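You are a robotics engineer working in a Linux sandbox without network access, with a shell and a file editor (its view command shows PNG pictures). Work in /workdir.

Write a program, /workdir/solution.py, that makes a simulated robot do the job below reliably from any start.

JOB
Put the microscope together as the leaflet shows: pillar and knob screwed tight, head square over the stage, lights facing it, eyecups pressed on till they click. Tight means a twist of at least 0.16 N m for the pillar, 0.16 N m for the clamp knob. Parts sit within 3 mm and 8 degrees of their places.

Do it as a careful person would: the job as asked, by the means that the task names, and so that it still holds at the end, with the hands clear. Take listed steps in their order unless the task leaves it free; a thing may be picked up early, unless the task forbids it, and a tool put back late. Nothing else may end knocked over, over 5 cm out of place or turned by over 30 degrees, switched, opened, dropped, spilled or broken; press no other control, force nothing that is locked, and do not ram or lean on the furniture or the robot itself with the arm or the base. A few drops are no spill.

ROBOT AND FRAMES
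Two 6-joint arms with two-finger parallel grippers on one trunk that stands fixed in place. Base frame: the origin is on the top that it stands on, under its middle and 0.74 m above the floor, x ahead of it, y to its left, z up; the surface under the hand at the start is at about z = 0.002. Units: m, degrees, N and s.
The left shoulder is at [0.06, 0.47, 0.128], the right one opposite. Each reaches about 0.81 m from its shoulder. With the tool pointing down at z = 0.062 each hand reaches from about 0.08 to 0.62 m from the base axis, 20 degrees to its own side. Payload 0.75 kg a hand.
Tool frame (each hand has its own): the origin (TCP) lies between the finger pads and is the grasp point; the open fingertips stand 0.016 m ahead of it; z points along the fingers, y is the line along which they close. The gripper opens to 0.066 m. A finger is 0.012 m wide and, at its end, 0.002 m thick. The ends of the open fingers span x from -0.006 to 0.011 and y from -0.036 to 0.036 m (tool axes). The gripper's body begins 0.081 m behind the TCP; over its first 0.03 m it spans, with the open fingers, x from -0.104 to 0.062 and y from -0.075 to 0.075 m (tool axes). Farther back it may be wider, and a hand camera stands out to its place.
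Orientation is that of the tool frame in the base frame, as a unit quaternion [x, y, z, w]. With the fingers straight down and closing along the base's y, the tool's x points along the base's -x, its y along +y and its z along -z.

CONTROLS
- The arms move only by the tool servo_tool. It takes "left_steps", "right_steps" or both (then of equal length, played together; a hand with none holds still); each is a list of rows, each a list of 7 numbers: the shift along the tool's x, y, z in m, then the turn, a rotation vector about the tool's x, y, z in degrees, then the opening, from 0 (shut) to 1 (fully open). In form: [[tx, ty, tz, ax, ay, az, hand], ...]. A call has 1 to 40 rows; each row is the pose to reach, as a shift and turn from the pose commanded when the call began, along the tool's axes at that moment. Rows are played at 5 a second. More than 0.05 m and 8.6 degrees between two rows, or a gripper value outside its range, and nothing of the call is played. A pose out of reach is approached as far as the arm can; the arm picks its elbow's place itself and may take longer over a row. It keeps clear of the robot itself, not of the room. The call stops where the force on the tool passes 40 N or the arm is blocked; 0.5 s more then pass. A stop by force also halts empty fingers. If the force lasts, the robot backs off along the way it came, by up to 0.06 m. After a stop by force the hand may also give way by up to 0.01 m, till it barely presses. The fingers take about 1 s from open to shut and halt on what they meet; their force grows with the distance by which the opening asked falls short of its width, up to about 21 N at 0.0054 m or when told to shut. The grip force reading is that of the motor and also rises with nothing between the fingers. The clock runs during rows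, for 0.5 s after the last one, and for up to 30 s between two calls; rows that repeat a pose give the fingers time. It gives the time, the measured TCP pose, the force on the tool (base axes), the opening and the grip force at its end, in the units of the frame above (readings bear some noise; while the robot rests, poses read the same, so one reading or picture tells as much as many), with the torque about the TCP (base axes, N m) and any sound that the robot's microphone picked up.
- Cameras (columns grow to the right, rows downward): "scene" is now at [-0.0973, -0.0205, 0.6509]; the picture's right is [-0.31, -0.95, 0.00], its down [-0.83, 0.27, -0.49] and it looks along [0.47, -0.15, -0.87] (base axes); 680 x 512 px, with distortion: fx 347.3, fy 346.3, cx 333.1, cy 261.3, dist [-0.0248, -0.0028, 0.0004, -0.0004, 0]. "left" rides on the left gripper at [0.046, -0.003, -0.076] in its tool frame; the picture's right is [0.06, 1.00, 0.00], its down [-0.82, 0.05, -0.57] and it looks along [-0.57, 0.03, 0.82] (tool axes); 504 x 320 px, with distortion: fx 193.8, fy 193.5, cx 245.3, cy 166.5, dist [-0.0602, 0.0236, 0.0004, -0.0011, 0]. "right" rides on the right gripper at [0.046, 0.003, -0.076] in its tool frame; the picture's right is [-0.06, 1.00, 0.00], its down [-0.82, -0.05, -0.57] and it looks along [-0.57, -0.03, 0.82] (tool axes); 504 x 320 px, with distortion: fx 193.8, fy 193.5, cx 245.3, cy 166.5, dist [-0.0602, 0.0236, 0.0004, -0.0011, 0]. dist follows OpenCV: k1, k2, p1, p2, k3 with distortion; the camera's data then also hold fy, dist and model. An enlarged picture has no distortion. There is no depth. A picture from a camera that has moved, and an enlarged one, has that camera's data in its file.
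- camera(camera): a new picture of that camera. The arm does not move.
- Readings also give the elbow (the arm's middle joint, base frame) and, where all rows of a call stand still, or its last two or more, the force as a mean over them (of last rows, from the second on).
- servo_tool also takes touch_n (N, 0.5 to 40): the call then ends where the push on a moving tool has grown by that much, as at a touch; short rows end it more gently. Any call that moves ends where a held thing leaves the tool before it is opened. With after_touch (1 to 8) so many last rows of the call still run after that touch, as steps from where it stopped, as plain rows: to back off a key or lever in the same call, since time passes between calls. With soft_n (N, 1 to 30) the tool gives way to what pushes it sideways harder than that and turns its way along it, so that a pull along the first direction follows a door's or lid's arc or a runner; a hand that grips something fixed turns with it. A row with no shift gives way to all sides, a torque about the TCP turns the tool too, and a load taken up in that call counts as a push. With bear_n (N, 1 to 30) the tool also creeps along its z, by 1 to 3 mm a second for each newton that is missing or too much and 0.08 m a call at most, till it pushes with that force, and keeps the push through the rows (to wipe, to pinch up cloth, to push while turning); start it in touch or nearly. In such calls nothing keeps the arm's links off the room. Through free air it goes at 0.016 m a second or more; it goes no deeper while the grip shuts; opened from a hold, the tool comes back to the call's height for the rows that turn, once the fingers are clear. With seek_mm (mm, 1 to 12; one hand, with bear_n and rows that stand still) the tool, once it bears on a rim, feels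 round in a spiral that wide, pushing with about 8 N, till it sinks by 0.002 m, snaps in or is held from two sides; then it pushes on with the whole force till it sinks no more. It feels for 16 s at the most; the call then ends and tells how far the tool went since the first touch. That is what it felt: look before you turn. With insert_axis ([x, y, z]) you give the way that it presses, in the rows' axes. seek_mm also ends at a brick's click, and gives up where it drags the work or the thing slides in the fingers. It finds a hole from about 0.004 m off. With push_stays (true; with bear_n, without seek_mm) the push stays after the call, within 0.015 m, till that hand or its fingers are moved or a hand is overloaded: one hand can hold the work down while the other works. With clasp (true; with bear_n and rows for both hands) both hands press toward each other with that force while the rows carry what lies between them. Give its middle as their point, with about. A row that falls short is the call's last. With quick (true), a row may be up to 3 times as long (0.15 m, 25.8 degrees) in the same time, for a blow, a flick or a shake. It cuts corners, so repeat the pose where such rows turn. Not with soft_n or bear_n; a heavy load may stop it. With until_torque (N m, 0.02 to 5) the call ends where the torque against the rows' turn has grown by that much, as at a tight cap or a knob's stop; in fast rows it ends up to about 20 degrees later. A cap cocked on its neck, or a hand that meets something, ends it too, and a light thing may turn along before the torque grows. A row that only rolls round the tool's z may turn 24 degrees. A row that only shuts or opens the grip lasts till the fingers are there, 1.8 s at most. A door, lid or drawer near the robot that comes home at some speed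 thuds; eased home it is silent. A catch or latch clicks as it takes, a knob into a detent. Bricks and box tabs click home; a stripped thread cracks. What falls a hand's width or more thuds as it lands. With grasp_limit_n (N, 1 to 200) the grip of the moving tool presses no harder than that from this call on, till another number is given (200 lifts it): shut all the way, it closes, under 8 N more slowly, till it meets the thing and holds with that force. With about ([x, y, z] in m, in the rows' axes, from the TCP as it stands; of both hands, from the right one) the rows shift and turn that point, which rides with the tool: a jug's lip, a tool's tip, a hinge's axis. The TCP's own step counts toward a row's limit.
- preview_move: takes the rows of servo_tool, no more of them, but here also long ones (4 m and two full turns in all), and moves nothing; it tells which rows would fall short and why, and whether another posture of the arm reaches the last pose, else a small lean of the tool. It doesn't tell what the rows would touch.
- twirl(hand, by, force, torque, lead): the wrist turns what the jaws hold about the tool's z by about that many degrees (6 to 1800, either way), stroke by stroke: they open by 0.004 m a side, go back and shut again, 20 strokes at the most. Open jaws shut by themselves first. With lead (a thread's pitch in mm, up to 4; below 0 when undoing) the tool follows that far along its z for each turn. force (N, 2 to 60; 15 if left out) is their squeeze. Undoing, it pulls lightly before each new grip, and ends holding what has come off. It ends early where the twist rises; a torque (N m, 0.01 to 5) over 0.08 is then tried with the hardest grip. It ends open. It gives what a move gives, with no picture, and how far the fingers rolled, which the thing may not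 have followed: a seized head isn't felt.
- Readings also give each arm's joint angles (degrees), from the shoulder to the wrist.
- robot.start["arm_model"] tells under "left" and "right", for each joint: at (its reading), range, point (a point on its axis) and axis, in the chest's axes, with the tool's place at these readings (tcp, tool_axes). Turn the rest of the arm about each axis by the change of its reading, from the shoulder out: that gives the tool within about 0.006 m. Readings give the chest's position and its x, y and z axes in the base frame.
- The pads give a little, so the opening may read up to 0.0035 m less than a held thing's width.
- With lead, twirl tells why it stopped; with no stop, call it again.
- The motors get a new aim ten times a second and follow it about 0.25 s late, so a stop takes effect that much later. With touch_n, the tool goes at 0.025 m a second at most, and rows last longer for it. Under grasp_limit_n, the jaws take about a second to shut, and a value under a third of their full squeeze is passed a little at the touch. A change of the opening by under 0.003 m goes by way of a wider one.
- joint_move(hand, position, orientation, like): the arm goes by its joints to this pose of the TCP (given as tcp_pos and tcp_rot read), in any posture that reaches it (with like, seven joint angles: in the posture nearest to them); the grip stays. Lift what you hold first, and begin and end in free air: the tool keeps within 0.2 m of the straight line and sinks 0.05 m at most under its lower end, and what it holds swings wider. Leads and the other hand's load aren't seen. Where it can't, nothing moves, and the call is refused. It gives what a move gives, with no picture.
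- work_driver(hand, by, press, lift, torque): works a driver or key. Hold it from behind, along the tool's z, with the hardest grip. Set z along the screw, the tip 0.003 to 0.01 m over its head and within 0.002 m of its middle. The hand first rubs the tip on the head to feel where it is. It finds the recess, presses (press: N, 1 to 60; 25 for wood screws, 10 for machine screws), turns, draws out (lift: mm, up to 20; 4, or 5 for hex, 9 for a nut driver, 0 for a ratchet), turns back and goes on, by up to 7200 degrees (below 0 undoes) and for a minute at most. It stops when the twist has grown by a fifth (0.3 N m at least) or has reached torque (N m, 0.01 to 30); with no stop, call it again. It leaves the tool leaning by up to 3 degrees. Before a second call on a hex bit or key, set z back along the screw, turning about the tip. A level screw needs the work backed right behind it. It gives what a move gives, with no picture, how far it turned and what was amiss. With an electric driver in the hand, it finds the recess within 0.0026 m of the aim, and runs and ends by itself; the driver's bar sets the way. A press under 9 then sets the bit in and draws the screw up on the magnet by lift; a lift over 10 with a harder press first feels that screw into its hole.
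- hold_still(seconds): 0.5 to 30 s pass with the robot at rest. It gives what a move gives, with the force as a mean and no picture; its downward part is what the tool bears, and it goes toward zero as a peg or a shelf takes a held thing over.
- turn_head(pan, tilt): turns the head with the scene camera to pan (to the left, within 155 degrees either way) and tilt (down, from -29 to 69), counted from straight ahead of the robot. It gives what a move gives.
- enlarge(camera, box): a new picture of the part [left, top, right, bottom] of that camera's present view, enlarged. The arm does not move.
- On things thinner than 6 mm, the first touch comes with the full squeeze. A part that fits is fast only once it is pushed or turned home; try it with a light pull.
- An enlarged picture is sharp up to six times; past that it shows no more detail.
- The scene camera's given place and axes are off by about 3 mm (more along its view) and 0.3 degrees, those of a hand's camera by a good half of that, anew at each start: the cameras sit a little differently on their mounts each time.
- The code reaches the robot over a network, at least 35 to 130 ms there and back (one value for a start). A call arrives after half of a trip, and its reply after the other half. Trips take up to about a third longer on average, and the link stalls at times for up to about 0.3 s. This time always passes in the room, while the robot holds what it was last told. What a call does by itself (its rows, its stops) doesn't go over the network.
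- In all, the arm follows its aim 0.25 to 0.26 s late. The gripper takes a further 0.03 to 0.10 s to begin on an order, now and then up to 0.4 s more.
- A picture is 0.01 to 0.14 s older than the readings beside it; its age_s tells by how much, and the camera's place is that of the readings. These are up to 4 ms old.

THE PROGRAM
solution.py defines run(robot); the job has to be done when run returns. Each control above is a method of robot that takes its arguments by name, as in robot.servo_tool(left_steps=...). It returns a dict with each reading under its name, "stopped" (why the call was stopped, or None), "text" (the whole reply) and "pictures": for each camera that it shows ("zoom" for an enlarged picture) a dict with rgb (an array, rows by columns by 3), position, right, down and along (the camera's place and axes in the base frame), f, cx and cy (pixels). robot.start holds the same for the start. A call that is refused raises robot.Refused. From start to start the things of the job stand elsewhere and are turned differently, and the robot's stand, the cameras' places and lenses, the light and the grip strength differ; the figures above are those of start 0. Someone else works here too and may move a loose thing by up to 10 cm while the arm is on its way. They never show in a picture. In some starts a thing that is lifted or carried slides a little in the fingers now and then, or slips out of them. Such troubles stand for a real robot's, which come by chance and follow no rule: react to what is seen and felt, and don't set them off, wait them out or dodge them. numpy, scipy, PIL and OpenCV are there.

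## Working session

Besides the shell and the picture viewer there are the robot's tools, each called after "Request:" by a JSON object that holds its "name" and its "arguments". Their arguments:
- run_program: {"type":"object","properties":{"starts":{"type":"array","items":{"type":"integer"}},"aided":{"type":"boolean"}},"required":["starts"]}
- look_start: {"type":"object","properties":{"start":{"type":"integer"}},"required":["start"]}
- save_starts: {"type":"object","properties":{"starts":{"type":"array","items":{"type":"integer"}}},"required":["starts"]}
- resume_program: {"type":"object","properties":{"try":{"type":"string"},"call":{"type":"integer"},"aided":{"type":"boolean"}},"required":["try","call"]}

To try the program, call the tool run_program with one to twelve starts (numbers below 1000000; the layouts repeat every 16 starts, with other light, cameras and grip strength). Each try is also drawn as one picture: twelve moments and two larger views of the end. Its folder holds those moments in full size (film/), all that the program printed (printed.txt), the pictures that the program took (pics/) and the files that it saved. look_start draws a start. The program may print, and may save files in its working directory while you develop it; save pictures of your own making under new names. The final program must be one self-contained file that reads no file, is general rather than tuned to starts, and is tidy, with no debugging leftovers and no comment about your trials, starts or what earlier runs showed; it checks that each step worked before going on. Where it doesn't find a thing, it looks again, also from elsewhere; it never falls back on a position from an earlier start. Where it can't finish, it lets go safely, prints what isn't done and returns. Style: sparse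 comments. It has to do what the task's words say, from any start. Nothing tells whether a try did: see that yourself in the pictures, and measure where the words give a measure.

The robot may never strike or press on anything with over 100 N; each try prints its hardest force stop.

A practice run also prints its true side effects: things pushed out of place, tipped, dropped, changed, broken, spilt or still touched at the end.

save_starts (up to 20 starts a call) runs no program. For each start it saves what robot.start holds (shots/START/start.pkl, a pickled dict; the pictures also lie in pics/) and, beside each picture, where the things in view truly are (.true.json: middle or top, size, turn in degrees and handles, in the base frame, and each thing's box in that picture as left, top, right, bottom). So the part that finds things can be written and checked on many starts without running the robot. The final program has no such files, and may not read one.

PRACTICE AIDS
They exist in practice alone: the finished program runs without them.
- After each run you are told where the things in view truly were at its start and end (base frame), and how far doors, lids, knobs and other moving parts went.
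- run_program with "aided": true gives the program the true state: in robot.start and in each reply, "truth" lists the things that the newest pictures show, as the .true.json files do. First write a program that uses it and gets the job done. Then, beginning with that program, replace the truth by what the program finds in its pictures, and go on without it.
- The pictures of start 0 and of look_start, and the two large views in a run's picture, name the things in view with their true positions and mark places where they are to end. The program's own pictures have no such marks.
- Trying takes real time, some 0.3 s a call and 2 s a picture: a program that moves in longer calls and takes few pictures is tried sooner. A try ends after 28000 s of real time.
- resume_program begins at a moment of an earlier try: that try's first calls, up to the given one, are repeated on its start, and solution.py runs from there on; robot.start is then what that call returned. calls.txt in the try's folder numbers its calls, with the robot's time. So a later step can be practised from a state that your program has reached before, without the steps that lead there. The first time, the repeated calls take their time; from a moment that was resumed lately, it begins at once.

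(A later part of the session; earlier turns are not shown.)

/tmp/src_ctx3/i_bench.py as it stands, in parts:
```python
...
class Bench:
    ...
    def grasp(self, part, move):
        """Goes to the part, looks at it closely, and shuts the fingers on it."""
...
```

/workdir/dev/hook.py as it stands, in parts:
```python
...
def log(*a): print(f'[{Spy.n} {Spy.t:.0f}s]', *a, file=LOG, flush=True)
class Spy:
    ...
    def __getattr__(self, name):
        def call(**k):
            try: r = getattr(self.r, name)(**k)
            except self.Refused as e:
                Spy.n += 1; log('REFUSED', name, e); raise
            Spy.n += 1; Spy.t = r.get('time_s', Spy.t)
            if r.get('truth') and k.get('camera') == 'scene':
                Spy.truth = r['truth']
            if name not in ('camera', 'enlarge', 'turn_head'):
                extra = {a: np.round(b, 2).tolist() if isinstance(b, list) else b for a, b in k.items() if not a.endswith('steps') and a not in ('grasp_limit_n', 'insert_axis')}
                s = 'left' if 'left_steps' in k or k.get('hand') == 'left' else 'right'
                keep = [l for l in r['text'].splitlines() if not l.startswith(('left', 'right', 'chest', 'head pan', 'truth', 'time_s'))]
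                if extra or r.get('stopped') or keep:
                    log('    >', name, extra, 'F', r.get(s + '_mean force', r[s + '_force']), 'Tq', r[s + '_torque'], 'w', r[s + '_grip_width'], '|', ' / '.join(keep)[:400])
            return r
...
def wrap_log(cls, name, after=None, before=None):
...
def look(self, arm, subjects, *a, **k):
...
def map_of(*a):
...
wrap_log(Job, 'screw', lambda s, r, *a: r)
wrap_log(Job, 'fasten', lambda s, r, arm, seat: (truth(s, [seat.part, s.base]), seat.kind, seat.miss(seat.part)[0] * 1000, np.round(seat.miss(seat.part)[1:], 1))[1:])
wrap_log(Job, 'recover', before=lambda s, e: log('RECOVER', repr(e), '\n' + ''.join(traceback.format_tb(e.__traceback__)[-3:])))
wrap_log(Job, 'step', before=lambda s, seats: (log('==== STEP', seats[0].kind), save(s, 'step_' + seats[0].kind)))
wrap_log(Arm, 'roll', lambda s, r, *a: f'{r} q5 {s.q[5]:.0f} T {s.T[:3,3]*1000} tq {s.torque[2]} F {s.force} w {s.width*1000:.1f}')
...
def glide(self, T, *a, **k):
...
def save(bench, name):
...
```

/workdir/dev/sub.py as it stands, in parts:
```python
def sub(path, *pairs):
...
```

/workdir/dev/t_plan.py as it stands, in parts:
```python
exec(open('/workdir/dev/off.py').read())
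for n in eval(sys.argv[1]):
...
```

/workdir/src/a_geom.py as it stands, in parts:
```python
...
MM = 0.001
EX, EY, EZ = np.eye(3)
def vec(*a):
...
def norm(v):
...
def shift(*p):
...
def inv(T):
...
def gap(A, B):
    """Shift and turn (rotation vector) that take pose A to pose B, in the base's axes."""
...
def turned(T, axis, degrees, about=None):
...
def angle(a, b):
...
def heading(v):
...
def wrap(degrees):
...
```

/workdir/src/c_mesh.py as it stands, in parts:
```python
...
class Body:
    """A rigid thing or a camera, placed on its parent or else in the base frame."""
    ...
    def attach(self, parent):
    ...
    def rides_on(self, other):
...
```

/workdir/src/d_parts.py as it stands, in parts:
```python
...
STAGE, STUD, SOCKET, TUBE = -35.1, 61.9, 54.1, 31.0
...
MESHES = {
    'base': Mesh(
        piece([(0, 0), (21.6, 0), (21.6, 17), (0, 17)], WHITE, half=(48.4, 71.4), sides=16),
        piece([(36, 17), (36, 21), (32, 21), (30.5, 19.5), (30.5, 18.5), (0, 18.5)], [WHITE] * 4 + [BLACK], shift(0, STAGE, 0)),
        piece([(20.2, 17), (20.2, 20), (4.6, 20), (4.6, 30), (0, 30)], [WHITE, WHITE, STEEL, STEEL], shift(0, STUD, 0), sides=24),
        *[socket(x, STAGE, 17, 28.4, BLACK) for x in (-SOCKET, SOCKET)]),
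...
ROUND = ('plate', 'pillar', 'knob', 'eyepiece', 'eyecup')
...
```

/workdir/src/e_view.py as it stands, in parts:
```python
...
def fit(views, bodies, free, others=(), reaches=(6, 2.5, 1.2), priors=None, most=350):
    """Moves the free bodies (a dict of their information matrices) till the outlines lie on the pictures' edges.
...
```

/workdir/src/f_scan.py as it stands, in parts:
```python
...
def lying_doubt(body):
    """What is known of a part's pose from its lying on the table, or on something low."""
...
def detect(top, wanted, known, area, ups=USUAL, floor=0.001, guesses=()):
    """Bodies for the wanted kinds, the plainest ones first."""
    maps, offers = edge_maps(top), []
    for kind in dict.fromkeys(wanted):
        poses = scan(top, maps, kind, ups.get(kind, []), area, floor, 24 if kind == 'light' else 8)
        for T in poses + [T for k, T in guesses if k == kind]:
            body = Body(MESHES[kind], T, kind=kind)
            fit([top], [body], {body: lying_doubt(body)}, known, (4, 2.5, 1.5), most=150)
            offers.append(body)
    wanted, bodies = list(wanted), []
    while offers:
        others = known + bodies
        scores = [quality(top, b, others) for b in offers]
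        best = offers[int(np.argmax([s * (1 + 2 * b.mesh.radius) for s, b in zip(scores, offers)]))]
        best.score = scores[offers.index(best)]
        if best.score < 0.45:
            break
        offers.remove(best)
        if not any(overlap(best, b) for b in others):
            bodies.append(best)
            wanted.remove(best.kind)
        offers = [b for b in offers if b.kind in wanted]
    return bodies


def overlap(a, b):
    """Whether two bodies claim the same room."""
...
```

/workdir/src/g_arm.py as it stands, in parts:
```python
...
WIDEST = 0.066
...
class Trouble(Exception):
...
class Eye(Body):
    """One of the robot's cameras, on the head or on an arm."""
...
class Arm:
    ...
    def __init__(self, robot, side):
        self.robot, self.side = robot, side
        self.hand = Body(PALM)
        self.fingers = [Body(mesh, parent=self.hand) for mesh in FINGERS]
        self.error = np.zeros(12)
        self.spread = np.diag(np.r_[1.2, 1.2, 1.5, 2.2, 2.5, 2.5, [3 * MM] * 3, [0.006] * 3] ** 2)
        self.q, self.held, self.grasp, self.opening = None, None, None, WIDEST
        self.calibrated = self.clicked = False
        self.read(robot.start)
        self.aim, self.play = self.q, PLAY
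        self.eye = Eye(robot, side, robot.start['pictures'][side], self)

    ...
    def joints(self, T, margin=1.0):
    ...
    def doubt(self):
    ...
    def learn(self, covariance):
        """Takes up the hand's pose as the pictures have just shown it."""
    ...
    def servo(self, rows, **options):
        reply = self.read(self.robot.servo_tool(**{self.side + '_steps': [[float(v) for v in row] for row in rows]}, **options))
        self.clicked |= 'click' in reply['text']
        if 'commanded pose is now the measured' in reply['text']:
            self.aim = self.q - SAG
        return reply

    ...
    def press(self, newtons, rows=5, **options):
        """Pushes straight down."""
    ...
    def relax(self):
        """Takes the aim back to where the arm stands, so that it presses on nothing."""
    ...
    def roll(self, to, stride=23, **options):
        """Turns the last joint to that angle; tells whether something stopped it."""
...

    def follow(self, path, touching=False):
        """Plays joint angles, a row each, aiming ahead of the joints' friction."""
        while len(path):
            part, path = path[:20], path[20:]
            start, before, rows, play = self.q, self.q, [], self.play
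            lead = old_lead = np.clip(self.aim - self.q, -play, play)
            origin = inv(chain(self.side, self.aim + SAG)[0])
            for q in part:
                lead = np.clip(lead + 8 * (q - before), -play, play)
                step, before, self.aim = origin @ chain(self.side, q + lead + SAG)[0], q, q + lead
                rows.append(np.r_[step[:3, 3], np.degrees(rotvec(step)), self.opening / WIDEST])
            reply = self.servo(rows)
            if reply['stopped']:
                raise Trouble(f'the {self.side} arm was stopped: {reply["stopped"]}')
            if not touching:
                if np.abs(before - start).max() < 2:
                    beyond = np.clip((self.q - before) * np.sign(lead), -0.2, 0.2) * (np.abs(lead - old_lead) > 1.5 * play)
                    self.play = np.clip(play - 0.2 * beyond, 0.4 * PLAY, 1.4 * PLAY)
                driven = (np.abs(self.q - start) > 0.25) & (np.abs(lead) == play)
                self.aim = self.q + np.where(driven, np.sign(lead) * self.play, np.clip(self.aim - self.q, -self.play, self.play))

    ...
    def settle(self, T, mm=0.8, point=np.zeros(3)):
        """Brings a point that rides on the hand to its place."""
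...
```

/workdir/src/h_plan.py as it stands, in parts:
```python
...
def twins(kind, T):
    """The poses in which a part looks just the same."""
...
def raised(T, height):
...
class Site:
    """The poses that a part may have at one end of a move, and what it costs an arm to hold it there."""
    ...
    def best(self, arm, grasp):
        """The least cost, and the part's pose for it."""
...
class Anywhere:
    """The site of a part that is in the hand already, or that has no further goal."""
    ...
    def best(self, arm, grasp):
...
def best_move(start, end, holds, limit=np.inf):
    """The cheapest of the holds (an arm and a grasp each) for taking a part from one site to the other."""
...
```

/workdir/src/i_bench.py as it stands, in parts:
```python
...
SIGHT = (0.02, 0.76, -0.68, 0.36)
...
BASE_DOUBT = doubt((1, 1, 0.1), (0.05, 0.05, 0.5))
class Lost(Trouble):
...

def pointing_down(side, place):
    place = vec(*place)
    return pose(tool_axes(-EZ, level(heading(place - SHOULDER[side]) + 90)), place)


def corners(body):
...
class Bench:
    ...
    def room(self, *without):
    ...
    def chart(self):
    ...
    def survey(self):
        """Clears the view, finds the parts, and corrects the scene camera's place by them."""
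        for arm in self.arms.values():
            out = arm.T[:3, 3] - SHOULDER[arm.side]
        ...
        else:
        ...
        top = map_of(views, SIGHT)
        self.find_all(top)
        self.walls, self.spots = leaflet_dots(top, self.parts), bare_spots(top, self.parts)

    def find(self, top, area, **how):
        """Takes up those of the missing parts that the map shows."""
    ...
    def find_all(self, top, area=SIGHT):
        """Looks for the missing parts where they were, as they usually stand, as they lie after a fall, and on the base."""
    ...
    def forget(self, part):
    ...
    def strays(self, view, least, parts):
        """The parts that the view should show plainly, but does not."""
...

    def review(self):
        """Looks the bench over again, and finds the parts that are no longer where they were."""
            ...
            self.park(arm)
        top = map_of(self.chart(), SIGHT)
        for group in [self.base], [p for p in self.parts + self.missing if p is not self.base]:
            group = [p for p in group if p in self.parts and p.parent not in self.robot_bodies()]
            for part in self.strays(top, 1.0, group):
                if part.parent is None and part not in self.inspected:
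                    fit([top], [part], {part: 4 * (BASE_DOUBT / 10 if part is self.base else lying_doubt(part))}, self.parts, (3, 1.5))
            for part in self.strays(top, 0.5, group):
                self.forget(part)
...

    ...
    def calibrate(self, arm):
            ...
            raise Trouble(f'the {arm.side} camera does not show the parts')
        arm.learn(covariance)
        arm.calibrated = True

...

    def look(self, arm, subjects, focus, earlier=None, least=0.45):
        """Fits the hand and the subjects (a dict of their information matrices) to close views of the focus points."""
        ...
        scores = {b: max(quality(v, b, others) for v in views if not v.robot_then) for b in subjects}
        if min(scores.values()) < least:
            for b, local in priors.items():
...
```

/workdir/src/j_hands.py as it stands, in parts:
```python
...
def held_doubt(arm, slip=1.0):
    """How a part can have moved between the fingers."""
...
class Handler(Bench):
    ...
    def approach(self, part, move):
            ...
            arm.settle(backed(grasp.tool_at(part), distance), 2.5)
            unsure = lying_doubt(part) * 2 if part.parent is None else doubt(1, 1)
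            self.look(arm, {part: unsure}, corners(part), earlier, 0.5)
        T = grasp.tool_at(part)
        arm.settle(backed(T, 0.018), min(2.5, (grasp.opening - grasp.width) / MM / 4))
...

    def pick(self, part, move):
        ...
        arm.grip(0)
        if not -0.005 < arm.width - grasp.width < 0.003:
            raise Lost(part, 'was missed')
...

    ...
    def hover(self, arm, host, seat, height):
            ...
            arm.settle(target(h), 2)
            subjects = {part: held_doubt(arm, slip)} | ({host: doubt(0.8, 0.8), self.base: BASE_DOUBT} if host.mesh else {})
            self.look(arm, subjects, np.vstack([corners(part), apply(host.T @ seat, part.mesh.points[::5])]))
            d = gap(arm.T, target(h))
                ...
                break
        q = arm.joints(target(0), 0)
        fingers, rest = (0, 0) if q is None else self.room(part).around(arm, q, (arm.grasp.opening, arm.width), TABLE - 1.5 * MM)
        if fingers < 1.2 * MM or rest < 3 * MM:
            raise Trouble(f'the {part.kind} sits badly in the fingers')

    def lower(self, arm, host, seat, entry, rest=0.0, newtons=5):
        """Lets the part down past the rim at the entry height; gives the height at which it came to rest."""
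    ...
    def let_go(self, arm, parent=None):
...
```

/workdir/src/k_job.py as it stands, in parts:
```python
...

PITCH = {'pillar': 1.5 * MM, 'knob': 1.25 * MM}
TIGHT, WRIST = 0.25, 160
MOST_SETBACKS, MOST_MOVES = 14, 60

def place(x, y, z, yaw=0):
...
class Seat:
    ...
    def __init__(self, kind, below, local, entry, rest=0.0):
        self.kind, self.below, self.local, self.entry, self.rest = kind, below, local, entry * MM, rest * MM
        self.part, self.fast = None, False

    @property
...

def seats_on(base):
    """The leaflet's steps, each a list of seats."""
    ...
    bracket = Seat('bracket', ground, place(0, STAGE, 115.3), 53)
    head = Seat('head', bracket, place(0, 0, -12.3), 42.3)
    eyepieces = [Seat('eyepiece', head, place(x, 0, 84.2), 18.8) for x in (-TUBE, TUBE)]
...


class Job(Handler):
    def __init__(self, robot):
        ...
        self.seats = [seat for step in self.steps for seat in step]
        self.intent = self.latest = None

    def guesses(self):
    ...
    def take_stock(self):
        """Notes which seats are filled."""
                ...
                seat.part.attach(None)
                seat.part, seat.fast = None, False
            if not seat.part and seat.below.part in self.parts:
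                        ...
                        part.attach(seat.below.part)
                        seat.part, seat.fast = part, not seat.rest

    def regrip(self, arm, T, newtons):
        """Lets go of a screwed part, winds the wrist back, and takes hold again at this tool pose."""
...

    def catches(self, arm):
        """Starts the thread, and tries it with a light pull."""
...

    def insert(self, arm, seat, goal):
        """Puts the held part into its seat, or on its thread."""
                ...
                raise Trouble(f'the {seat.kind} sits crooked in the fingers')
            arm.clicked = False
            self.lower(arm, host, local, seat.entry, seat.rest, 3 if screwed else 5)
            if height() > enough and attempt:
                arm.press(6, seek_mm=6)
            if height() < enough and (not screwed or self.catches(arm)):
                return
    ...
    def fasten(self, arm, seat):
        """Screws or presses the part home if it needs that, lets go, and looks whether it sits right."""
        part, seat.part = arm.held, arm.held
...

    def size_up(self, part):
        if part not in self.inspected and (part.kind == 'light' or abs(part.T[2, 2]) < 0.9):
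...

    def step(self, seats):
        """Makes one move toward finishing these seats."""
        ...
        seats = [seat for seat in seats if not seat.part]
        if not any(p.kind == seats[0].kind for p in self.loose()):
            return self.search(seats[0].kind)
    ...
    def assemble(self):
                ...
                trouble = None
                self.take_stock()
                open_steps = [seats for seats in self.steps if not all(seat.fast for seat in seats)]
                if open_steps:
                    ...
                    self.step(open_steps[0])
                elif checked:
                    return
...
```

View /tmp/a.png

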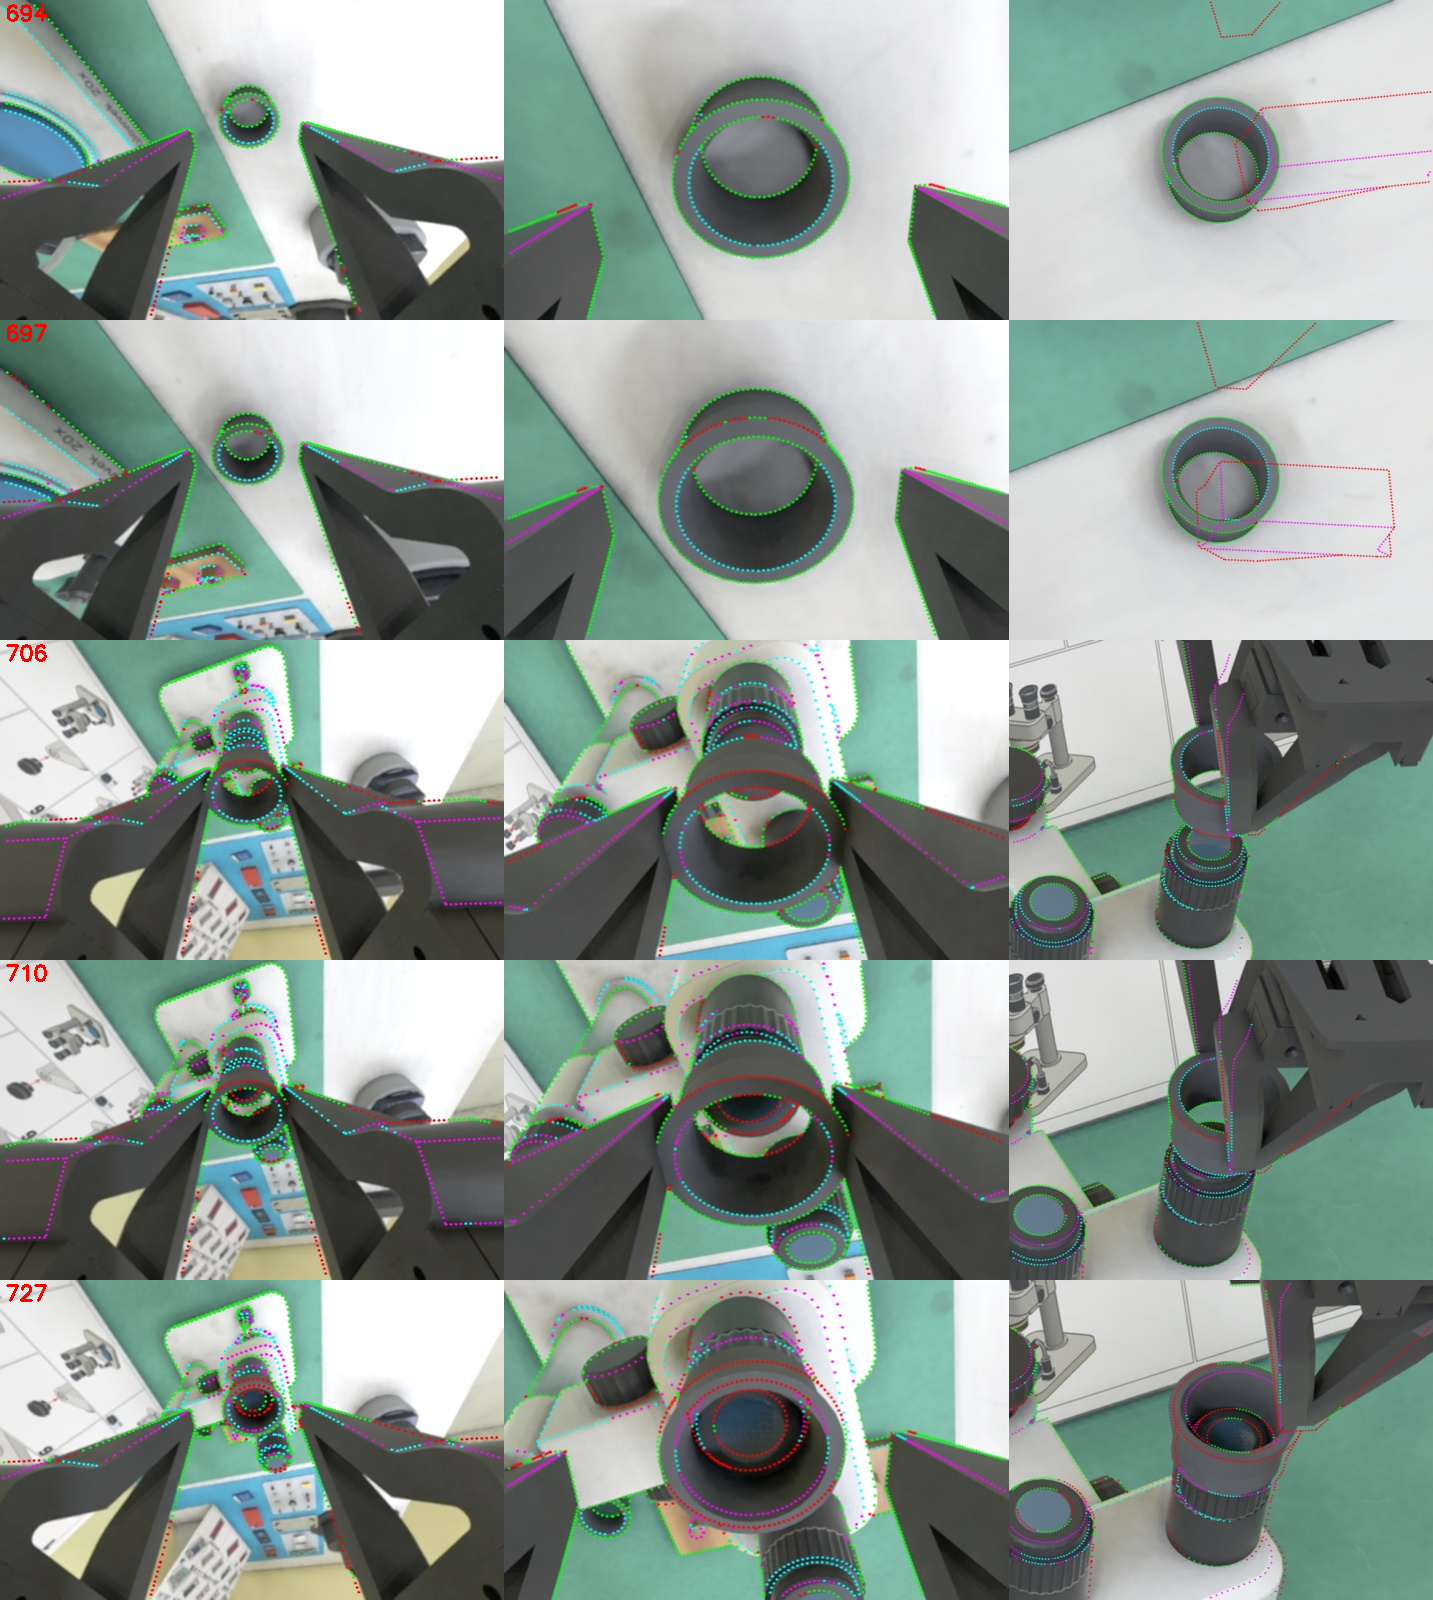

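```bash
cd /workdir; cp -r src /tmp/src_ctx5; cat > /tmp/e1.py <<'EOF'
import sys; sys.path.insert(0,'/workdir/dev')
from sub import sub
sub('src/g_arm.py',
"self.clicked |= 'click' in reply['text']", "self.clicked |= any(f'heard: {sound}' in reply['text'] for sound in ('snap', 'click'))",
"self.calibrated = self.clicked = False\n", "self.calibrated, self.clicked, self.drags = False, False, []\n",
"""    def follow(self, path""", '''    def twist(self, degrees):
        """Turns a little further, and gives the twist on the held part, without the wrist's own drag."""
        self.servo([[0, 0, 0, 0, 0, degrees, self.opening / WIDEST]])
        self.aim = self.aim + np.r_[0, 0, 0, 0, 0, degrees]
        return self.torque[2] - np.clip(np.median(self.drags or [0.1]), 0.04, 0.2)

    def follow(self, path''')
sub('src/f_scan.py',
("        for T in poses + [T for k", "    wanted, bodies = list"), """        for T in poses + [T for k, T in guesses if k == kind]:
            body = Body(MESHES[kind], T, kind=kind)
            body.guessed = not any(T is P for P in poses)
            fit([top], [body], {body: lying_doubt(body)}, known, (4, 2.5, 1.5), most=150)
            offers.append(body)
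""",
"if not any(overlap(best, b) for b in others):", "if not any(overlap(best, b) for b in others if b.kind == best.kind or not best.guessed):")
sub('src/i_bench.py',
"""def pointing_down(""", '''def stack_doubts(host):
    """How a fitted part and those that carry it may have moved on one another."""
    if host.parent is None:
        return {host: BASE_DOUBT} if host.mesh else {}
    swivel = host.T[:3, :3] @ vec(0, STUD - STAGE, 0) * MM if host.kind == 'bracket' else np.zeros(3)
    return {host: doubt(0.5, (0.5, 0.5, 2.5), pivot=swivel)} | stack_doubts(host.parent)


def pointing_down(''',
("        top = map_of(self.chart(), SIGHT)\n        for group", "        self.find_all(top)\n        self.spots"),
"""        top = map_of(self.chart(), SIGHT)
        self.verify(top, [self.base] * (self.base in self.parts), lambda part: {part: BASE_DOUBT / 4})
        if self.base in self.missing:
            self.find(top, SIGHT, guesses=self.guesses())
        self.verify(top, [p for p in self.parts if p.parent and p.rides_on(self.base)], stack_doubts, 0.35)
        self.verify(top, [p for p in self.parts if p.parent is None and p is not self.base], lambda part: {part: 4 * lying_doubt(part)})
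""",
"    def review(self):", '''    def verify(self, top, parts, doubts, least=0.5):
        """Follows the parts that have moved a little, and forgets those that are gone."""
        for part in self.strays(top, 0.65, parts):
            fit([top], list(doubts(part)), doubts(part), self.parts, (5, 3, 1.5))
        for part in self.strays(top, least, parts):
            self.forget(part)

    def review(self):''',
"    def look(self, arm, subjects, focus, earlier=None, least=0.45):", "    def look(self, arm, subjects, focus, earlier=None, least=0.42):",
("        if min(scores.values()) < least", "        arm.learn(covariance)\n        return scores"),
"""        lost = [b for k, b in enumerate(subjects) if scores[b] < (0.3 if k else least)]
        if lost:
            for b, local in priors.items():
                b.local = local
            raise Lost(lost[0])
""")
sub('src/j_hands.py',
"if not -0.005 < arm.width - grasp.width < 0.003:", "if not 0.87 * grasp.width - 0.002 < arm.width < grasp.width + 0.003:",
"subjects = {part: held_doubt(arm, slip)} | ({host: doubt(0.8, 0.8), self.base: BASE_DOUBT} if host.mesh else {})\n            self.look(arm, subjects, np",
"self.look(arm, {part: held_doubt(arm, slip)} | stack_doubts(host), np",
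"q = arm.joints(target(0), 0)", "q = arm.joints(target(2 * MM), 0)",
"if fingers < 1.2 * MM or", "if fingers < 0.9 * MM or",
"""            unsure = lying_doubt(part) * 2 if part.parent is None else doubt(1, 1)
            self.look(arm, {part: unsure}, corners(part), earlier, 0.5)
""", """            self.look(arm, stack_doubts(part) if part.parent else {part: lying_doubt(part) * 2}, corners(part), earlier, 0.5)
""")
sub('src/k_job.py',
("PITCH = {", "MOST_SETBACKS"), """TURNS = {'pillar': 3, 'knob': 6}
TWIST = {'pillar': 0.27, 'knob': 0.22}  # N m at which the tightening ends
WRIST = 160
""",
("        self.part, self.fast = None, False\n", "def seats_on"), '''        self.part, self.locked, self.turned = None, False, 0.0

    @property
    def fast(self):
        return self.part is not None and (self.locked or not self.rest)

    @property
    def T(self):
        return (self.below.part or self.below).T @ self.local

    @property
    def ideal(self):
        """The seat's pose when all that is below it stands square."""
        return self.below.ideal @ self.local if self.below else self.part.T

    def miss(self, part, ideal=False):
        """How far the part is off this seat: its shift, and its tilt and turn in degrees."""
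        d = inv(self.ideal if ideal else self.T) @ part.T
        turn = 0 if self.kind in ROUND else wrap(2 * heading(d[:3, 0])) / 2 if self.kind == 'head' else heading(d[:3, 0])
        return d[:3, 3], angle(d[:3, 2], EZ), turn

    def holds(self, part):
        offset, tilt, turn = self.miss(part)
        offset[2] -= np.clip(offset[2], -2.5 * MM, self.rest)
        offset[0] *= 0.2 if self.kind == 'bracket' else 1
        return norm(offset) < 2.6 * MM and tilt < 6 and abs(turn) < (20 if self.kind == 'light' else 7)

    def askew(self, mm):
        offset, _, turn = self.miss(self.part, ideal=True)
        return abs(offset[0]) > mm * MM or abs(turn) > 2 * mm


''',
"place(0, 0, -12.3)", "place(0, 0, -11.5)",
"        self.intent = self.latest = None\n", "        self.intent, self.latest, self.squarings = None, None, 0\n",
"seat.part, seat.fast = None, False", "seat.part = None",
"seat.part, seat.fast = part, not seat.rest", "seat.part = part",
("    def catches(self", "    def insert("), '''    def stroke(self, arm, seat, to, stride=23):
        """Turns the part along its thread; tells whether it met resistance."""
        before = arm.q[5]
        stopped = arm.roll(to, stride, until_torque=0.1)
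        seat.turned += arm.q[5] - before
        arm.drags += [] if stopped else [arm.torque[2]]
        return stopped

    def catches(self, arm, seat):
        """Starts the thread, and tries it with a light pull."""
        self.stroke(arm, seat, WRIST, 12)
        T = arm.T
        arm.glide(raised(T, 0.004), 0.003, touching=True)
        caught = arm.T[2, 3] < T[2, 3] + 2.2 * MM
        arm.relax()
        return caught

    def tighten(self, arm, seat):
        """Turns on in small steps till the twist at rest stays high."""
        twists, start = [0, 0], arm.q[5]
        while arm.q[5] < start + 100 or np.mean(twists[-2:]) > 0.08:
            twists.append(arm.twist(4 if np.mean(twists[-2:]) < 0.05 else 1.5 if twists[-1] < 0.35 else 0))
            stalled = len(twists) > 14 and np.mean(twists[-12:]) > 0.2
            if stalled or np.mean(twists[-3:]) > TWIST[seat.kind] and min(twists[-3:]) > 0.17:
                return True
            if len(twists) > 70:
                break
        seat.turned += arm.q[5] - start
        return False

    def screw(self, arm, seat):
        """Runs the part down its thread, stroke by stroke, and tightens it."""
        whole, stopped = 360 * TURNS[seat.kind], False
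        grip = seat.T @ shift(0, 0, arm.grasp.tool[2, 3])
        for _ in range(TURNS[seat.kind] + 7):
            left = whole - seat.turned
            near = stopped or -40 < left < 50
            self.regrip(arm, raised(grip, max(left, 0) / whole * seat.rest), 200 if near else 8)
            if near and self.tighten(arm, seat):
                arm.grip(arm.grasp.opening)
                return True
            stopped = not near and self.stroke(arm, seat, min(WRIST, arm.q[5] + left - 35) if left > 0 else WRIST, 23 if left > 0 else 8)
        return False

    def click(self, arm, seat):
        for newtons in (8, 12, 16):
            if not arm.clicked:
                arm.press(newtons)
        return arm.clicked

    def square(self, arm, seat):
        """Swings the seated part, and the bracket with it, square over the stage."""
        part = arm.held
        arm.relax()
        for _ in range(3):
            self.look(arm, {part: held_doubt(arm, 0.2)} | stack_doubts(seat.below.part), corners(part))
            if not seat.askew(0.8):
                break
            offset, _, turn = seat.miss(part, ideal=True)
            T = shift(-offset[0] * seat.ideal[:3, 0]) @ turned(part.T, EZ, -turn) @ inv(part.local)
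            arm.settle(T, 0.7, part.local[:3, 3])
        return True

''',
"""            arm.clicked = False
            self.lower(""", """            arm.clicked, seat.locked, seat.turned = False, False, 0.0
            self.lower(""",
"if height() < enough and (not screwed or self.catches(arm)):", "if height() < enough and (self.catches(arm, seat) if screwed else not seat.rest or self.click(arm, seat)):",
('        """Screws or presses the part home if', "    def size_up"), '''        """Screws, presses or swings the part home if it needs that, lets go, and looks whether it sits right."""
        part, seat.part = arm.held, arm.held
        finish = {'pillar': self.screw, 'knob': self.screw, 'eyecup': self.click, 'head': self.square}.get(seat.kind)
        seat.locked = bool(finish and finish(arm, seat) and seat.rest)
        self.let_go(arm, seat.below.part)
        if seat.locked:
            part.local = seat.local
        self.look(arm, {part: doubt(0.4, 0.4) if seat.locked else doubt(2, 3)} | stack_doubts(seat.below.part), corners(part))
        if not seat.locked and not seat.holds(part):
            part.attach(None)
            raise Trouble(f'the {seat.kind} does not sit right')
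        if not seat.fast:
            raise Trouble(f'the {seat.kind} is not fast yet')

    def refasten(self, seat):
        site = Site(self.room(seat.part), seat.part, twins(seat.kind, seat.part.T))
        move = best_move(site, Anywhere(), self.holds(seat.part)[1])
        if not move.arm:
            raise Trouble(f'the {seat.kind} cannot be taken')
        self.pick(seat.part, move)
        move.arm.clicked = False
        self.fasten(move.arm, seat)

''',
("    def step(self, seats):", "        if not any(p.kind == seats[0].kind"), '''    def next_move(self):
        """What to do next, as a method and its argument; None when all is done."""
        self.take_stock()
        for arm in self.arms.values():
            if arm.held:
                return self.put_aside, arm
        if self.base in self.missing:
            return self.search, 'base'
        for seats in self.steps:
            for seat in seats:
                if seat.part and seat.kind == 'head' and self.squarings < 3 and seat.askew(2):
                    self.squarings += 1
                    return self.refasten, seat
                if seat.part and not seat.fast:
                    return self.refasten, seat
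            if not all(seat.part for seat in seats):
                return self.fill, [seat for seat in seats if not seat.part]
        return None

    def fill(self, seats):
        """Makes one move toward filling one of these seats."""
''',
("                self.take_stock()\n                open_steps", "                elif checked"), """                move = self.next_move()
                if move:
                    checked = False
                    move[0](move[1])
""")
sub('dev/hook.py',
"wrap_log(Job, 'step', before=lambda s, seats: (log('==== STEP', seats[0].kind), save(s, 'step_' + seats[0].kind)))",
"""wrap_log(Job, 'fill', before=lambda s, seats: (log('==== STEP', seats[0].kind), save(s, 'step_' + seats[0].kind)))
wrap_log(Job, 'refasten', before=lambda s, seat: (log('==== REFASTEN', seat.kind), save(s, 'refasten_' + seat.kind)))
wrap_log(Job, 'tighten', lambda s, r, arm, seat: (r, seat.turned, np.round(arm.drags, 2).tolist(), yaws(s)), before=lambda s, arm, seat: log('tighten from', seat.turned, yaws(s)))
wrap_log(Job, 'square', lambda s, r, arm, seat: (seat.miss(seat.part, True)[0] * 1000, seat.miss(seat.part, True)[2]))
wrap_log(Arm, 'twist', lambda s, r, d: f'{d} q5 {s.q[5]:.1f} -> {r:.2f}')
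def yaws(b):
    if not Spy.truth: return ''
    b.robot.camera(camera='scene')
    return {t['name'].split()[-1]: t['yaw'] for t in Spy.truth if t['name'] in ('clamp knob', 'focus bracket', 'pillar', 'microscope base')}
_view = Eye.view
def view(self, *a, **k):
    T = self.arm and self.arm.T; v = _view(self, *a, **k)
    if self.arm: d = gap(T, self.arm.T); log('      viewgap', d[:3] * 1000, 'tool', T[:3, :3].T @ d[:3] * 1000, np.degrees(d[3:]))
    return v
Eye.view = view""",
"seat.miss(seat.part)[0] * 1000, np.round(seat.miss(seat.part)[1:], 1))[1:])", "seat.miss(seat.part)[0] * 1000, np.round(seat.miss(seat.part)[1:], 1), [(t.kind, t.miss(t.part, True)[0] * 1000, round(t.miss(t.part, True)[2], 1)) for t in s.seats if t.part and t.kind in ('head', 'bracket')])[1:])",
"            if r.get('truth') and", "            if name == 'servo_tool' and len(k.get('right_steps', ())) == 5 and not hasattr(Spy, 'keys'): Spy.keys = 1; log(list(r), r['text'][:1500])\n            if r.get('truth') and")
EOF
python /tmp/e1.py && dev/build.sh dev/hook.py && sed -n '/def assemble/,/def leave/p' src/k_job.py; grep -n "self.step\b\|PITCH\|TIGHT" src/*.py dev/t_plan.py
```

```text
    def assemble(self):
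        setbacks, trouble, checked = 0, None, False
        for _ in range(MOST_MOVES):
            try:
                if trouble:
                    self.recover(trouble)
                trouble = None
                move = self.next_move()
                if move:
                    checked = False
                    move[0](move[1])
                elif checked:
                    return
                else:
                    self.review()
                    checked = True
            except (Trouble, self.robot.Refused) as error:
                print(f'Setback: {error}.')
                setbacks, trouble = setbacks + 1, error
                if setbacks > MOST_SETBACKS:
                    return

    def leave(self):
```

Request:
{"name": "run_program", "arguments": {"starts": [2,3,6,9], "aided": true}}

```text
start 2: the program ran to its end; ended at 1030 s after 806 calls; force stops 0; side effects: none; picture: runs/025_start2/film.png
truly, at the start (base frame, m): microscope base middle [0.252, -0.19, 0.019], turned -88.0 degrees; gooseneck light middle [0.39, 0.076, 0.009], turned 50.0 degrees; gooseneck light middle [0.49, 0.093, 0.009], turned -2.0 degrees; stage plate middle [0.253, 0.077, 0.006], turned -7.0 degrees; focus bracket middle [0.297, -0.47, 0.025], turned 73.0 degrees; microscope head middle [0.331, -0.36, 0.054], turned 20.0 degrees; eyepiece middle [0.415, -0.03, 0.022], turned 61.0 degrees; eyepiece middle [0.226, -0.361, 0.022], turned 126.0 degrees; pillar middle [0.347, 0.141, 0.076], turned 72.0 degrees; clamp knob middle [0.079, -0.234, 0.012], turned 140.0 degrees; eyecup middle [0.357, -0.074, 0.012], turned -84.0 degrees; eyecup middle [0.078, -0.164, 0.01], turned 20.0 degrees; leaflet middle [0.531, 0.42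, 0.135], turned -90.0 degrees; leaflet middle [0.518, -0.287, 0.135], turned -89.0 degrees; back cover middle [0.352, 0.34, 0.008], turned -2.0 degrees; keypad middle [0.208, 0.54, 0.015], turned -87.0 degrees
truly, at the end (base frame, m): microscope base middle [0.253, -0.191, 0.019], turned -88.0 degrees; gooseneck light middle [0.216, -0.147, 0.057], turned -88.0 degrees; gooseneck light middle [0.219, -0.238, 0.057], turned 93.0 degrees; stage plate middle [0.218, -0.192, 0.025], turned -36.0 degrees; focus bracket middle [0.259, -0.192, 0.141], turned -87.0 degrees; microscope head middle [0.217, -0.194, 0.159], turned 93.0 degrees; eyepiece middle [0.218, -0.226, 0.211], turned 51.0 degrees; eyepiece middle [0.214, -0.164, 0.211], turned 106.0 degrees; pillar middle [0.315, -0.19, 0.098], turned -160.0 degrees; clamp knob middle [0.315, -0.19, 0.176], turned -83.0 degrees; eyecup middle [0.214, -0.164, 0.234], turned -121.0 degrees; eyecup middle [0.217, -0.226, 0.234], turned 38.0 degrees; keypad middle [0.208, 0.54, 0.015], turned -87.0 degrees; black patch lead middle [0.236, -0.635, 0.003]; black banana plug middle [0.36, -0.613, 0.005], turned -90.0 degrees; earpiece middle [0.254, 0.311, 0.015], turned -90.0 degrees
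Setback: the eyepiece sits badly in the fingers.
Setback: the head is not where it was.
Setback: the base is not where it was.
Setback: the head is not where it was.
The microscope is put together.

start 3: the program ran to its end; ended at 1224 s after 920 calls; force stops 0; side effects: none; picture: runs/025_start3/film.png
truly, at the start (base frame, m): microscope base middle [0.345, -0.174, 0.019], turned -92.0 degrees; gooseneck light middle [0.219, -0.364, 0.008], turned 165.0 degrees; gooseneck light middle [0.429, -0.028, 0.009], turned 99.0 degrees; stage plate middle [0.181, 0.063, 0.005], turned -176.0 degrees; focus bracket middle [0.429, -0.439, 0.025], turned -22.0 degrees; microscope head middle [0.314, -0.31, 0.054], turned -1.0 degrees; eyepiece middle [0.468, -0.317, 0.022], turned 40.0 degrees; eyepiece middle [0.404, -0.308, 0.022], turned -171.0 degrees; pillar middle [0.191, -0.194, 0.074], turned 172.0 degrees; clamp knob middle [0.501, -0.057, 0.014], turned 179.0 degrees; eyecup middle [0.49, -0.199, 0.012], turned -54.0 degrees; eyecup middle [0.433, 0.04, 0.012], turned 5.0 degrees; peg rack middle [0.335, -0.045, 0.013], turned -90.0 degrees; earphone jack middle [0.308, 0.175, 0.016], turned -90.0 degrees; phone camera middle [0.354, 0.175, 0.016], turned -90.0 degrees; sim card middle [0.26, 0.187, 0.013], turned -90.0 degrees
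truly, at the end (base frame, m): microscope base middle [0.345, -0.177, 0.019], turned -94.0 degrees; gooseneck light middle [0.314, -0.129, 0.057], turned -94.0 degrees; gooseneck light middle [0.307, -0.22, 0.057], turned 87.0 degrees; stage plate middle [0.31, -0.175, 0.025], turned -138.0 degrees; focus bracket middle [0.351, -0.177, 0.141], turned -94.0 degrees; microscope head middle [0.31, -0.175, 0.159], turned 86.0 degrees; eyepiece middle [0.311, -0.144, 0.211], turned 141.0 degrees; eyepiece middle [0.306, -0.206, 0.211], turned -155.0 degrees; pillar middle [0.407, -0.181, 0.098], turned 76.0 degrees; clamp knob middle [0.407, -0.181, 0.176], turned 79.0 degrees; eyecup middle [0.31, -0.144, 0.234], turned 25.0 degrees; eyecup middle [0.306, -0.206, 0.234], turned -17.0 degrees; keypad middle [0.308, 0.54, 0.015], turned -87.0 degrees; black patch lead middle [0.336, -0.635, 0.003]; torch module middle [0.26, 0.313, 0.016], turned -90.0 degrees; earpiece middle [0.354, 0.311, 0.015], turned -90.0 degrees
Setback: the light was missed.
Setback: the light was missed.
Setback: row 1 steps farther than a row can; nothing moved.
Setback: the right arm has no clear way.
The microscope is put together.

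start 6: the program ran to its end; ended at 1053 s after 808 calls; force stops 0; side effects: none; picture: runs/025_start6/film.png
truly, at the start (base frame, m): microscope base middle [0.203, -0.191, 0.018], turned -101.0 degrees; gooseneck light middle [0.393, -0.047, 0.02], turned 158.0 degrees; gooseneck light middle [0.265, 0.021, 0.009], turned 109.0 degrees; stage plate middle [0.155, -0.035, 0.004], turned 26.0 degrees; focus bracket middle [0.245, -0.376, 0.025], turned -109.0 degrees; microscope head middle [0.404, -0.3, 0.054], turned 1.0 degrees; eyepiece middle [0.487, -0.079, 0.022], turned -30.0 degrees; eyepiece middle [0.462, -0.422, 0.022], turned 24.0 degrees; pillar middle [0.463, 0.189, 0.017], turned -177.0 degrees; clamp knob middle [0.278, 0.095, 0.014], turned -51.0 degrees; eyecup middle [0.391, 0.075, 0.012], turned -163.0 degrees; eyecup middle [0.392, -0.121, 0.012], turned 6.0 degrees; peg rack middle [0.336, -0.041, 0.013], turned -88.0 degrees; phone camera middle [0.354, 0.175, 0.016], turned -90.0 degrees; earphone jack middle [0.308, 0.175, 0.016], turned -90.0 degrees; sim card middle [0.26, 0.187, 0.013], turned -90.0 degrees
truly, at the end (base frame, m): microscope base middle [0.203, -0.192, 0.018], turned -101.0 degrees; gooseneck light middle [0.16, -0.229, 0.055], turned 79.0 degrees; gooseneck light middle [0.177, -0.14, 0.055], turned -102.0 degrees; stage plate middle [0.169, -0.185, 0.024], turned 18.0 degrees; focus bracket middle [0.208, -0.192, 0.14], turned -101.0 degrees; microscope head middle [0.167, -0.184, 0.158], turned 78.0 degrees; eyepiece middle [0.171, -0.154, 0.21], turned 22.0 degrees; eyepiece middle [0.159, -0.214, 0.21], turned 51.0 degrees; clamp knob middle [0.262, -0.203, 0.176], turned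 108.0 degrees; eyecup middle [0.171, -0.154, 0.233], turned -179.0 degrees; eyecup middle [0.158, -0.214, 0.233], turned 69.0 degrees; keypad middle [0.308, 0.54, 0.015], turned -87.0 degrees; black patch lead middle [0.336, -0.635, 0.003]; torch module middle [0.26, 0.313, 0.016], turned -90.0 degrees; display middle [0.308, 0.62, 0.015], turned -94.0 degrees; earpiece middle [0.354, 0.311, 0.015], turned -90.0 degrees
The microscope is put together.

start 9: the program ran to its end; ended at 1856 s after 2084 calls; force stops 0; side effects: none; picture: runs/025_start9/film.png
truly, at the start (base frame, m): microscope base middle [0.31, -0.181, 0.019], turned -100.0 degrees; gooseneck light middle [0.216, 0.007, 0.009], turned -58.0 degrees; gooseneck light middle [0.5, -0.018, 0.01], turned -14.0 degrees; stage plate middle [0.131, 0.005, 0.004], turned -110.0 degrees; focus bracket middle [0.381, -0.435, 0.025], turned 75.0 degrees; microscope head middle [0.172, -0.342, 0.052], turned -20.0 degrees; eyepiece middle [0.22, -0.431, 0.022], turned -146.0 degrees; eyepiece middle [0.275, -0.34, 0.022], turned 31.0 degrees; pillar middle [0.458, 0.046, 0.076], turned 157.0 degrees; clamp knob middle [0.339, 0.044, 0.014], turned 161.0 degrees; eyecup middle [0.337, -0.307, 0.012], turned -101.0 degrees; eyecup middle [0.476, -0.304, 0.012], turned -156.0 degrees; keypad middle [0.308, 0.54, 0.015], turned -87.0 degrees; back cover middle [0.452, 0.34, 0.008], turned -2.0 degrees; earpiece middle [0.354, 0.311, 0.015], turned -90.0 degrees; display middle [0.308, 0.62, 0.015], turned -94.0 degrees
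truly, at the end (base frame, m): microscope base middle [0.309, -0.183, 0.019], turned -102.0 degrees; gooseneck light middle [0.284, -0.132, 0.057], turned -102.0 degrees; gooseneck light middle [0.266, -0.221, 0.057], turned 78.0 degrees; stage plate middle [0.275, -0.176, 0.025], turned -100.0 degrees; focus bracket middle [0.316, -0.184, 0.141], turned -103.0 degrees; microscope head middle [0.172, -0.342, 0.052], turned -20.0 degrees; eyepiece middle [0.22, -0.431, 0.022], turned -146.0 degrees; eyepiece middle [0.096, -0.136, 0.02], turned 35.0 degrees; pillar middle [0.37, -0.196, 0.098], turned 175.0 degrees; clamp knob middle [0.443, -0.482, 0.014], turned 23.0 degrees; eyecup middle [0.157, 0.102, 0.01], turned -106.0 degrees; eyecup middle [0.476, -0.304, 0.012], turned -156.0 degrees; keypad middle [0.308, 0.54, 0.015], turned -87.0 degrees; black patch lead middle [0.336, -0.635, 0.003]; torch module middle [0.26, 0.313, 0.016], turned -90.0 degrees; display middle [0.308, 0.62, 0.015], turned -94.0 degrees
Setback: the bracket is not where it was.
Not fitted: knob, head, eyepiece, eyepiece, eyecup, eyecup.
```

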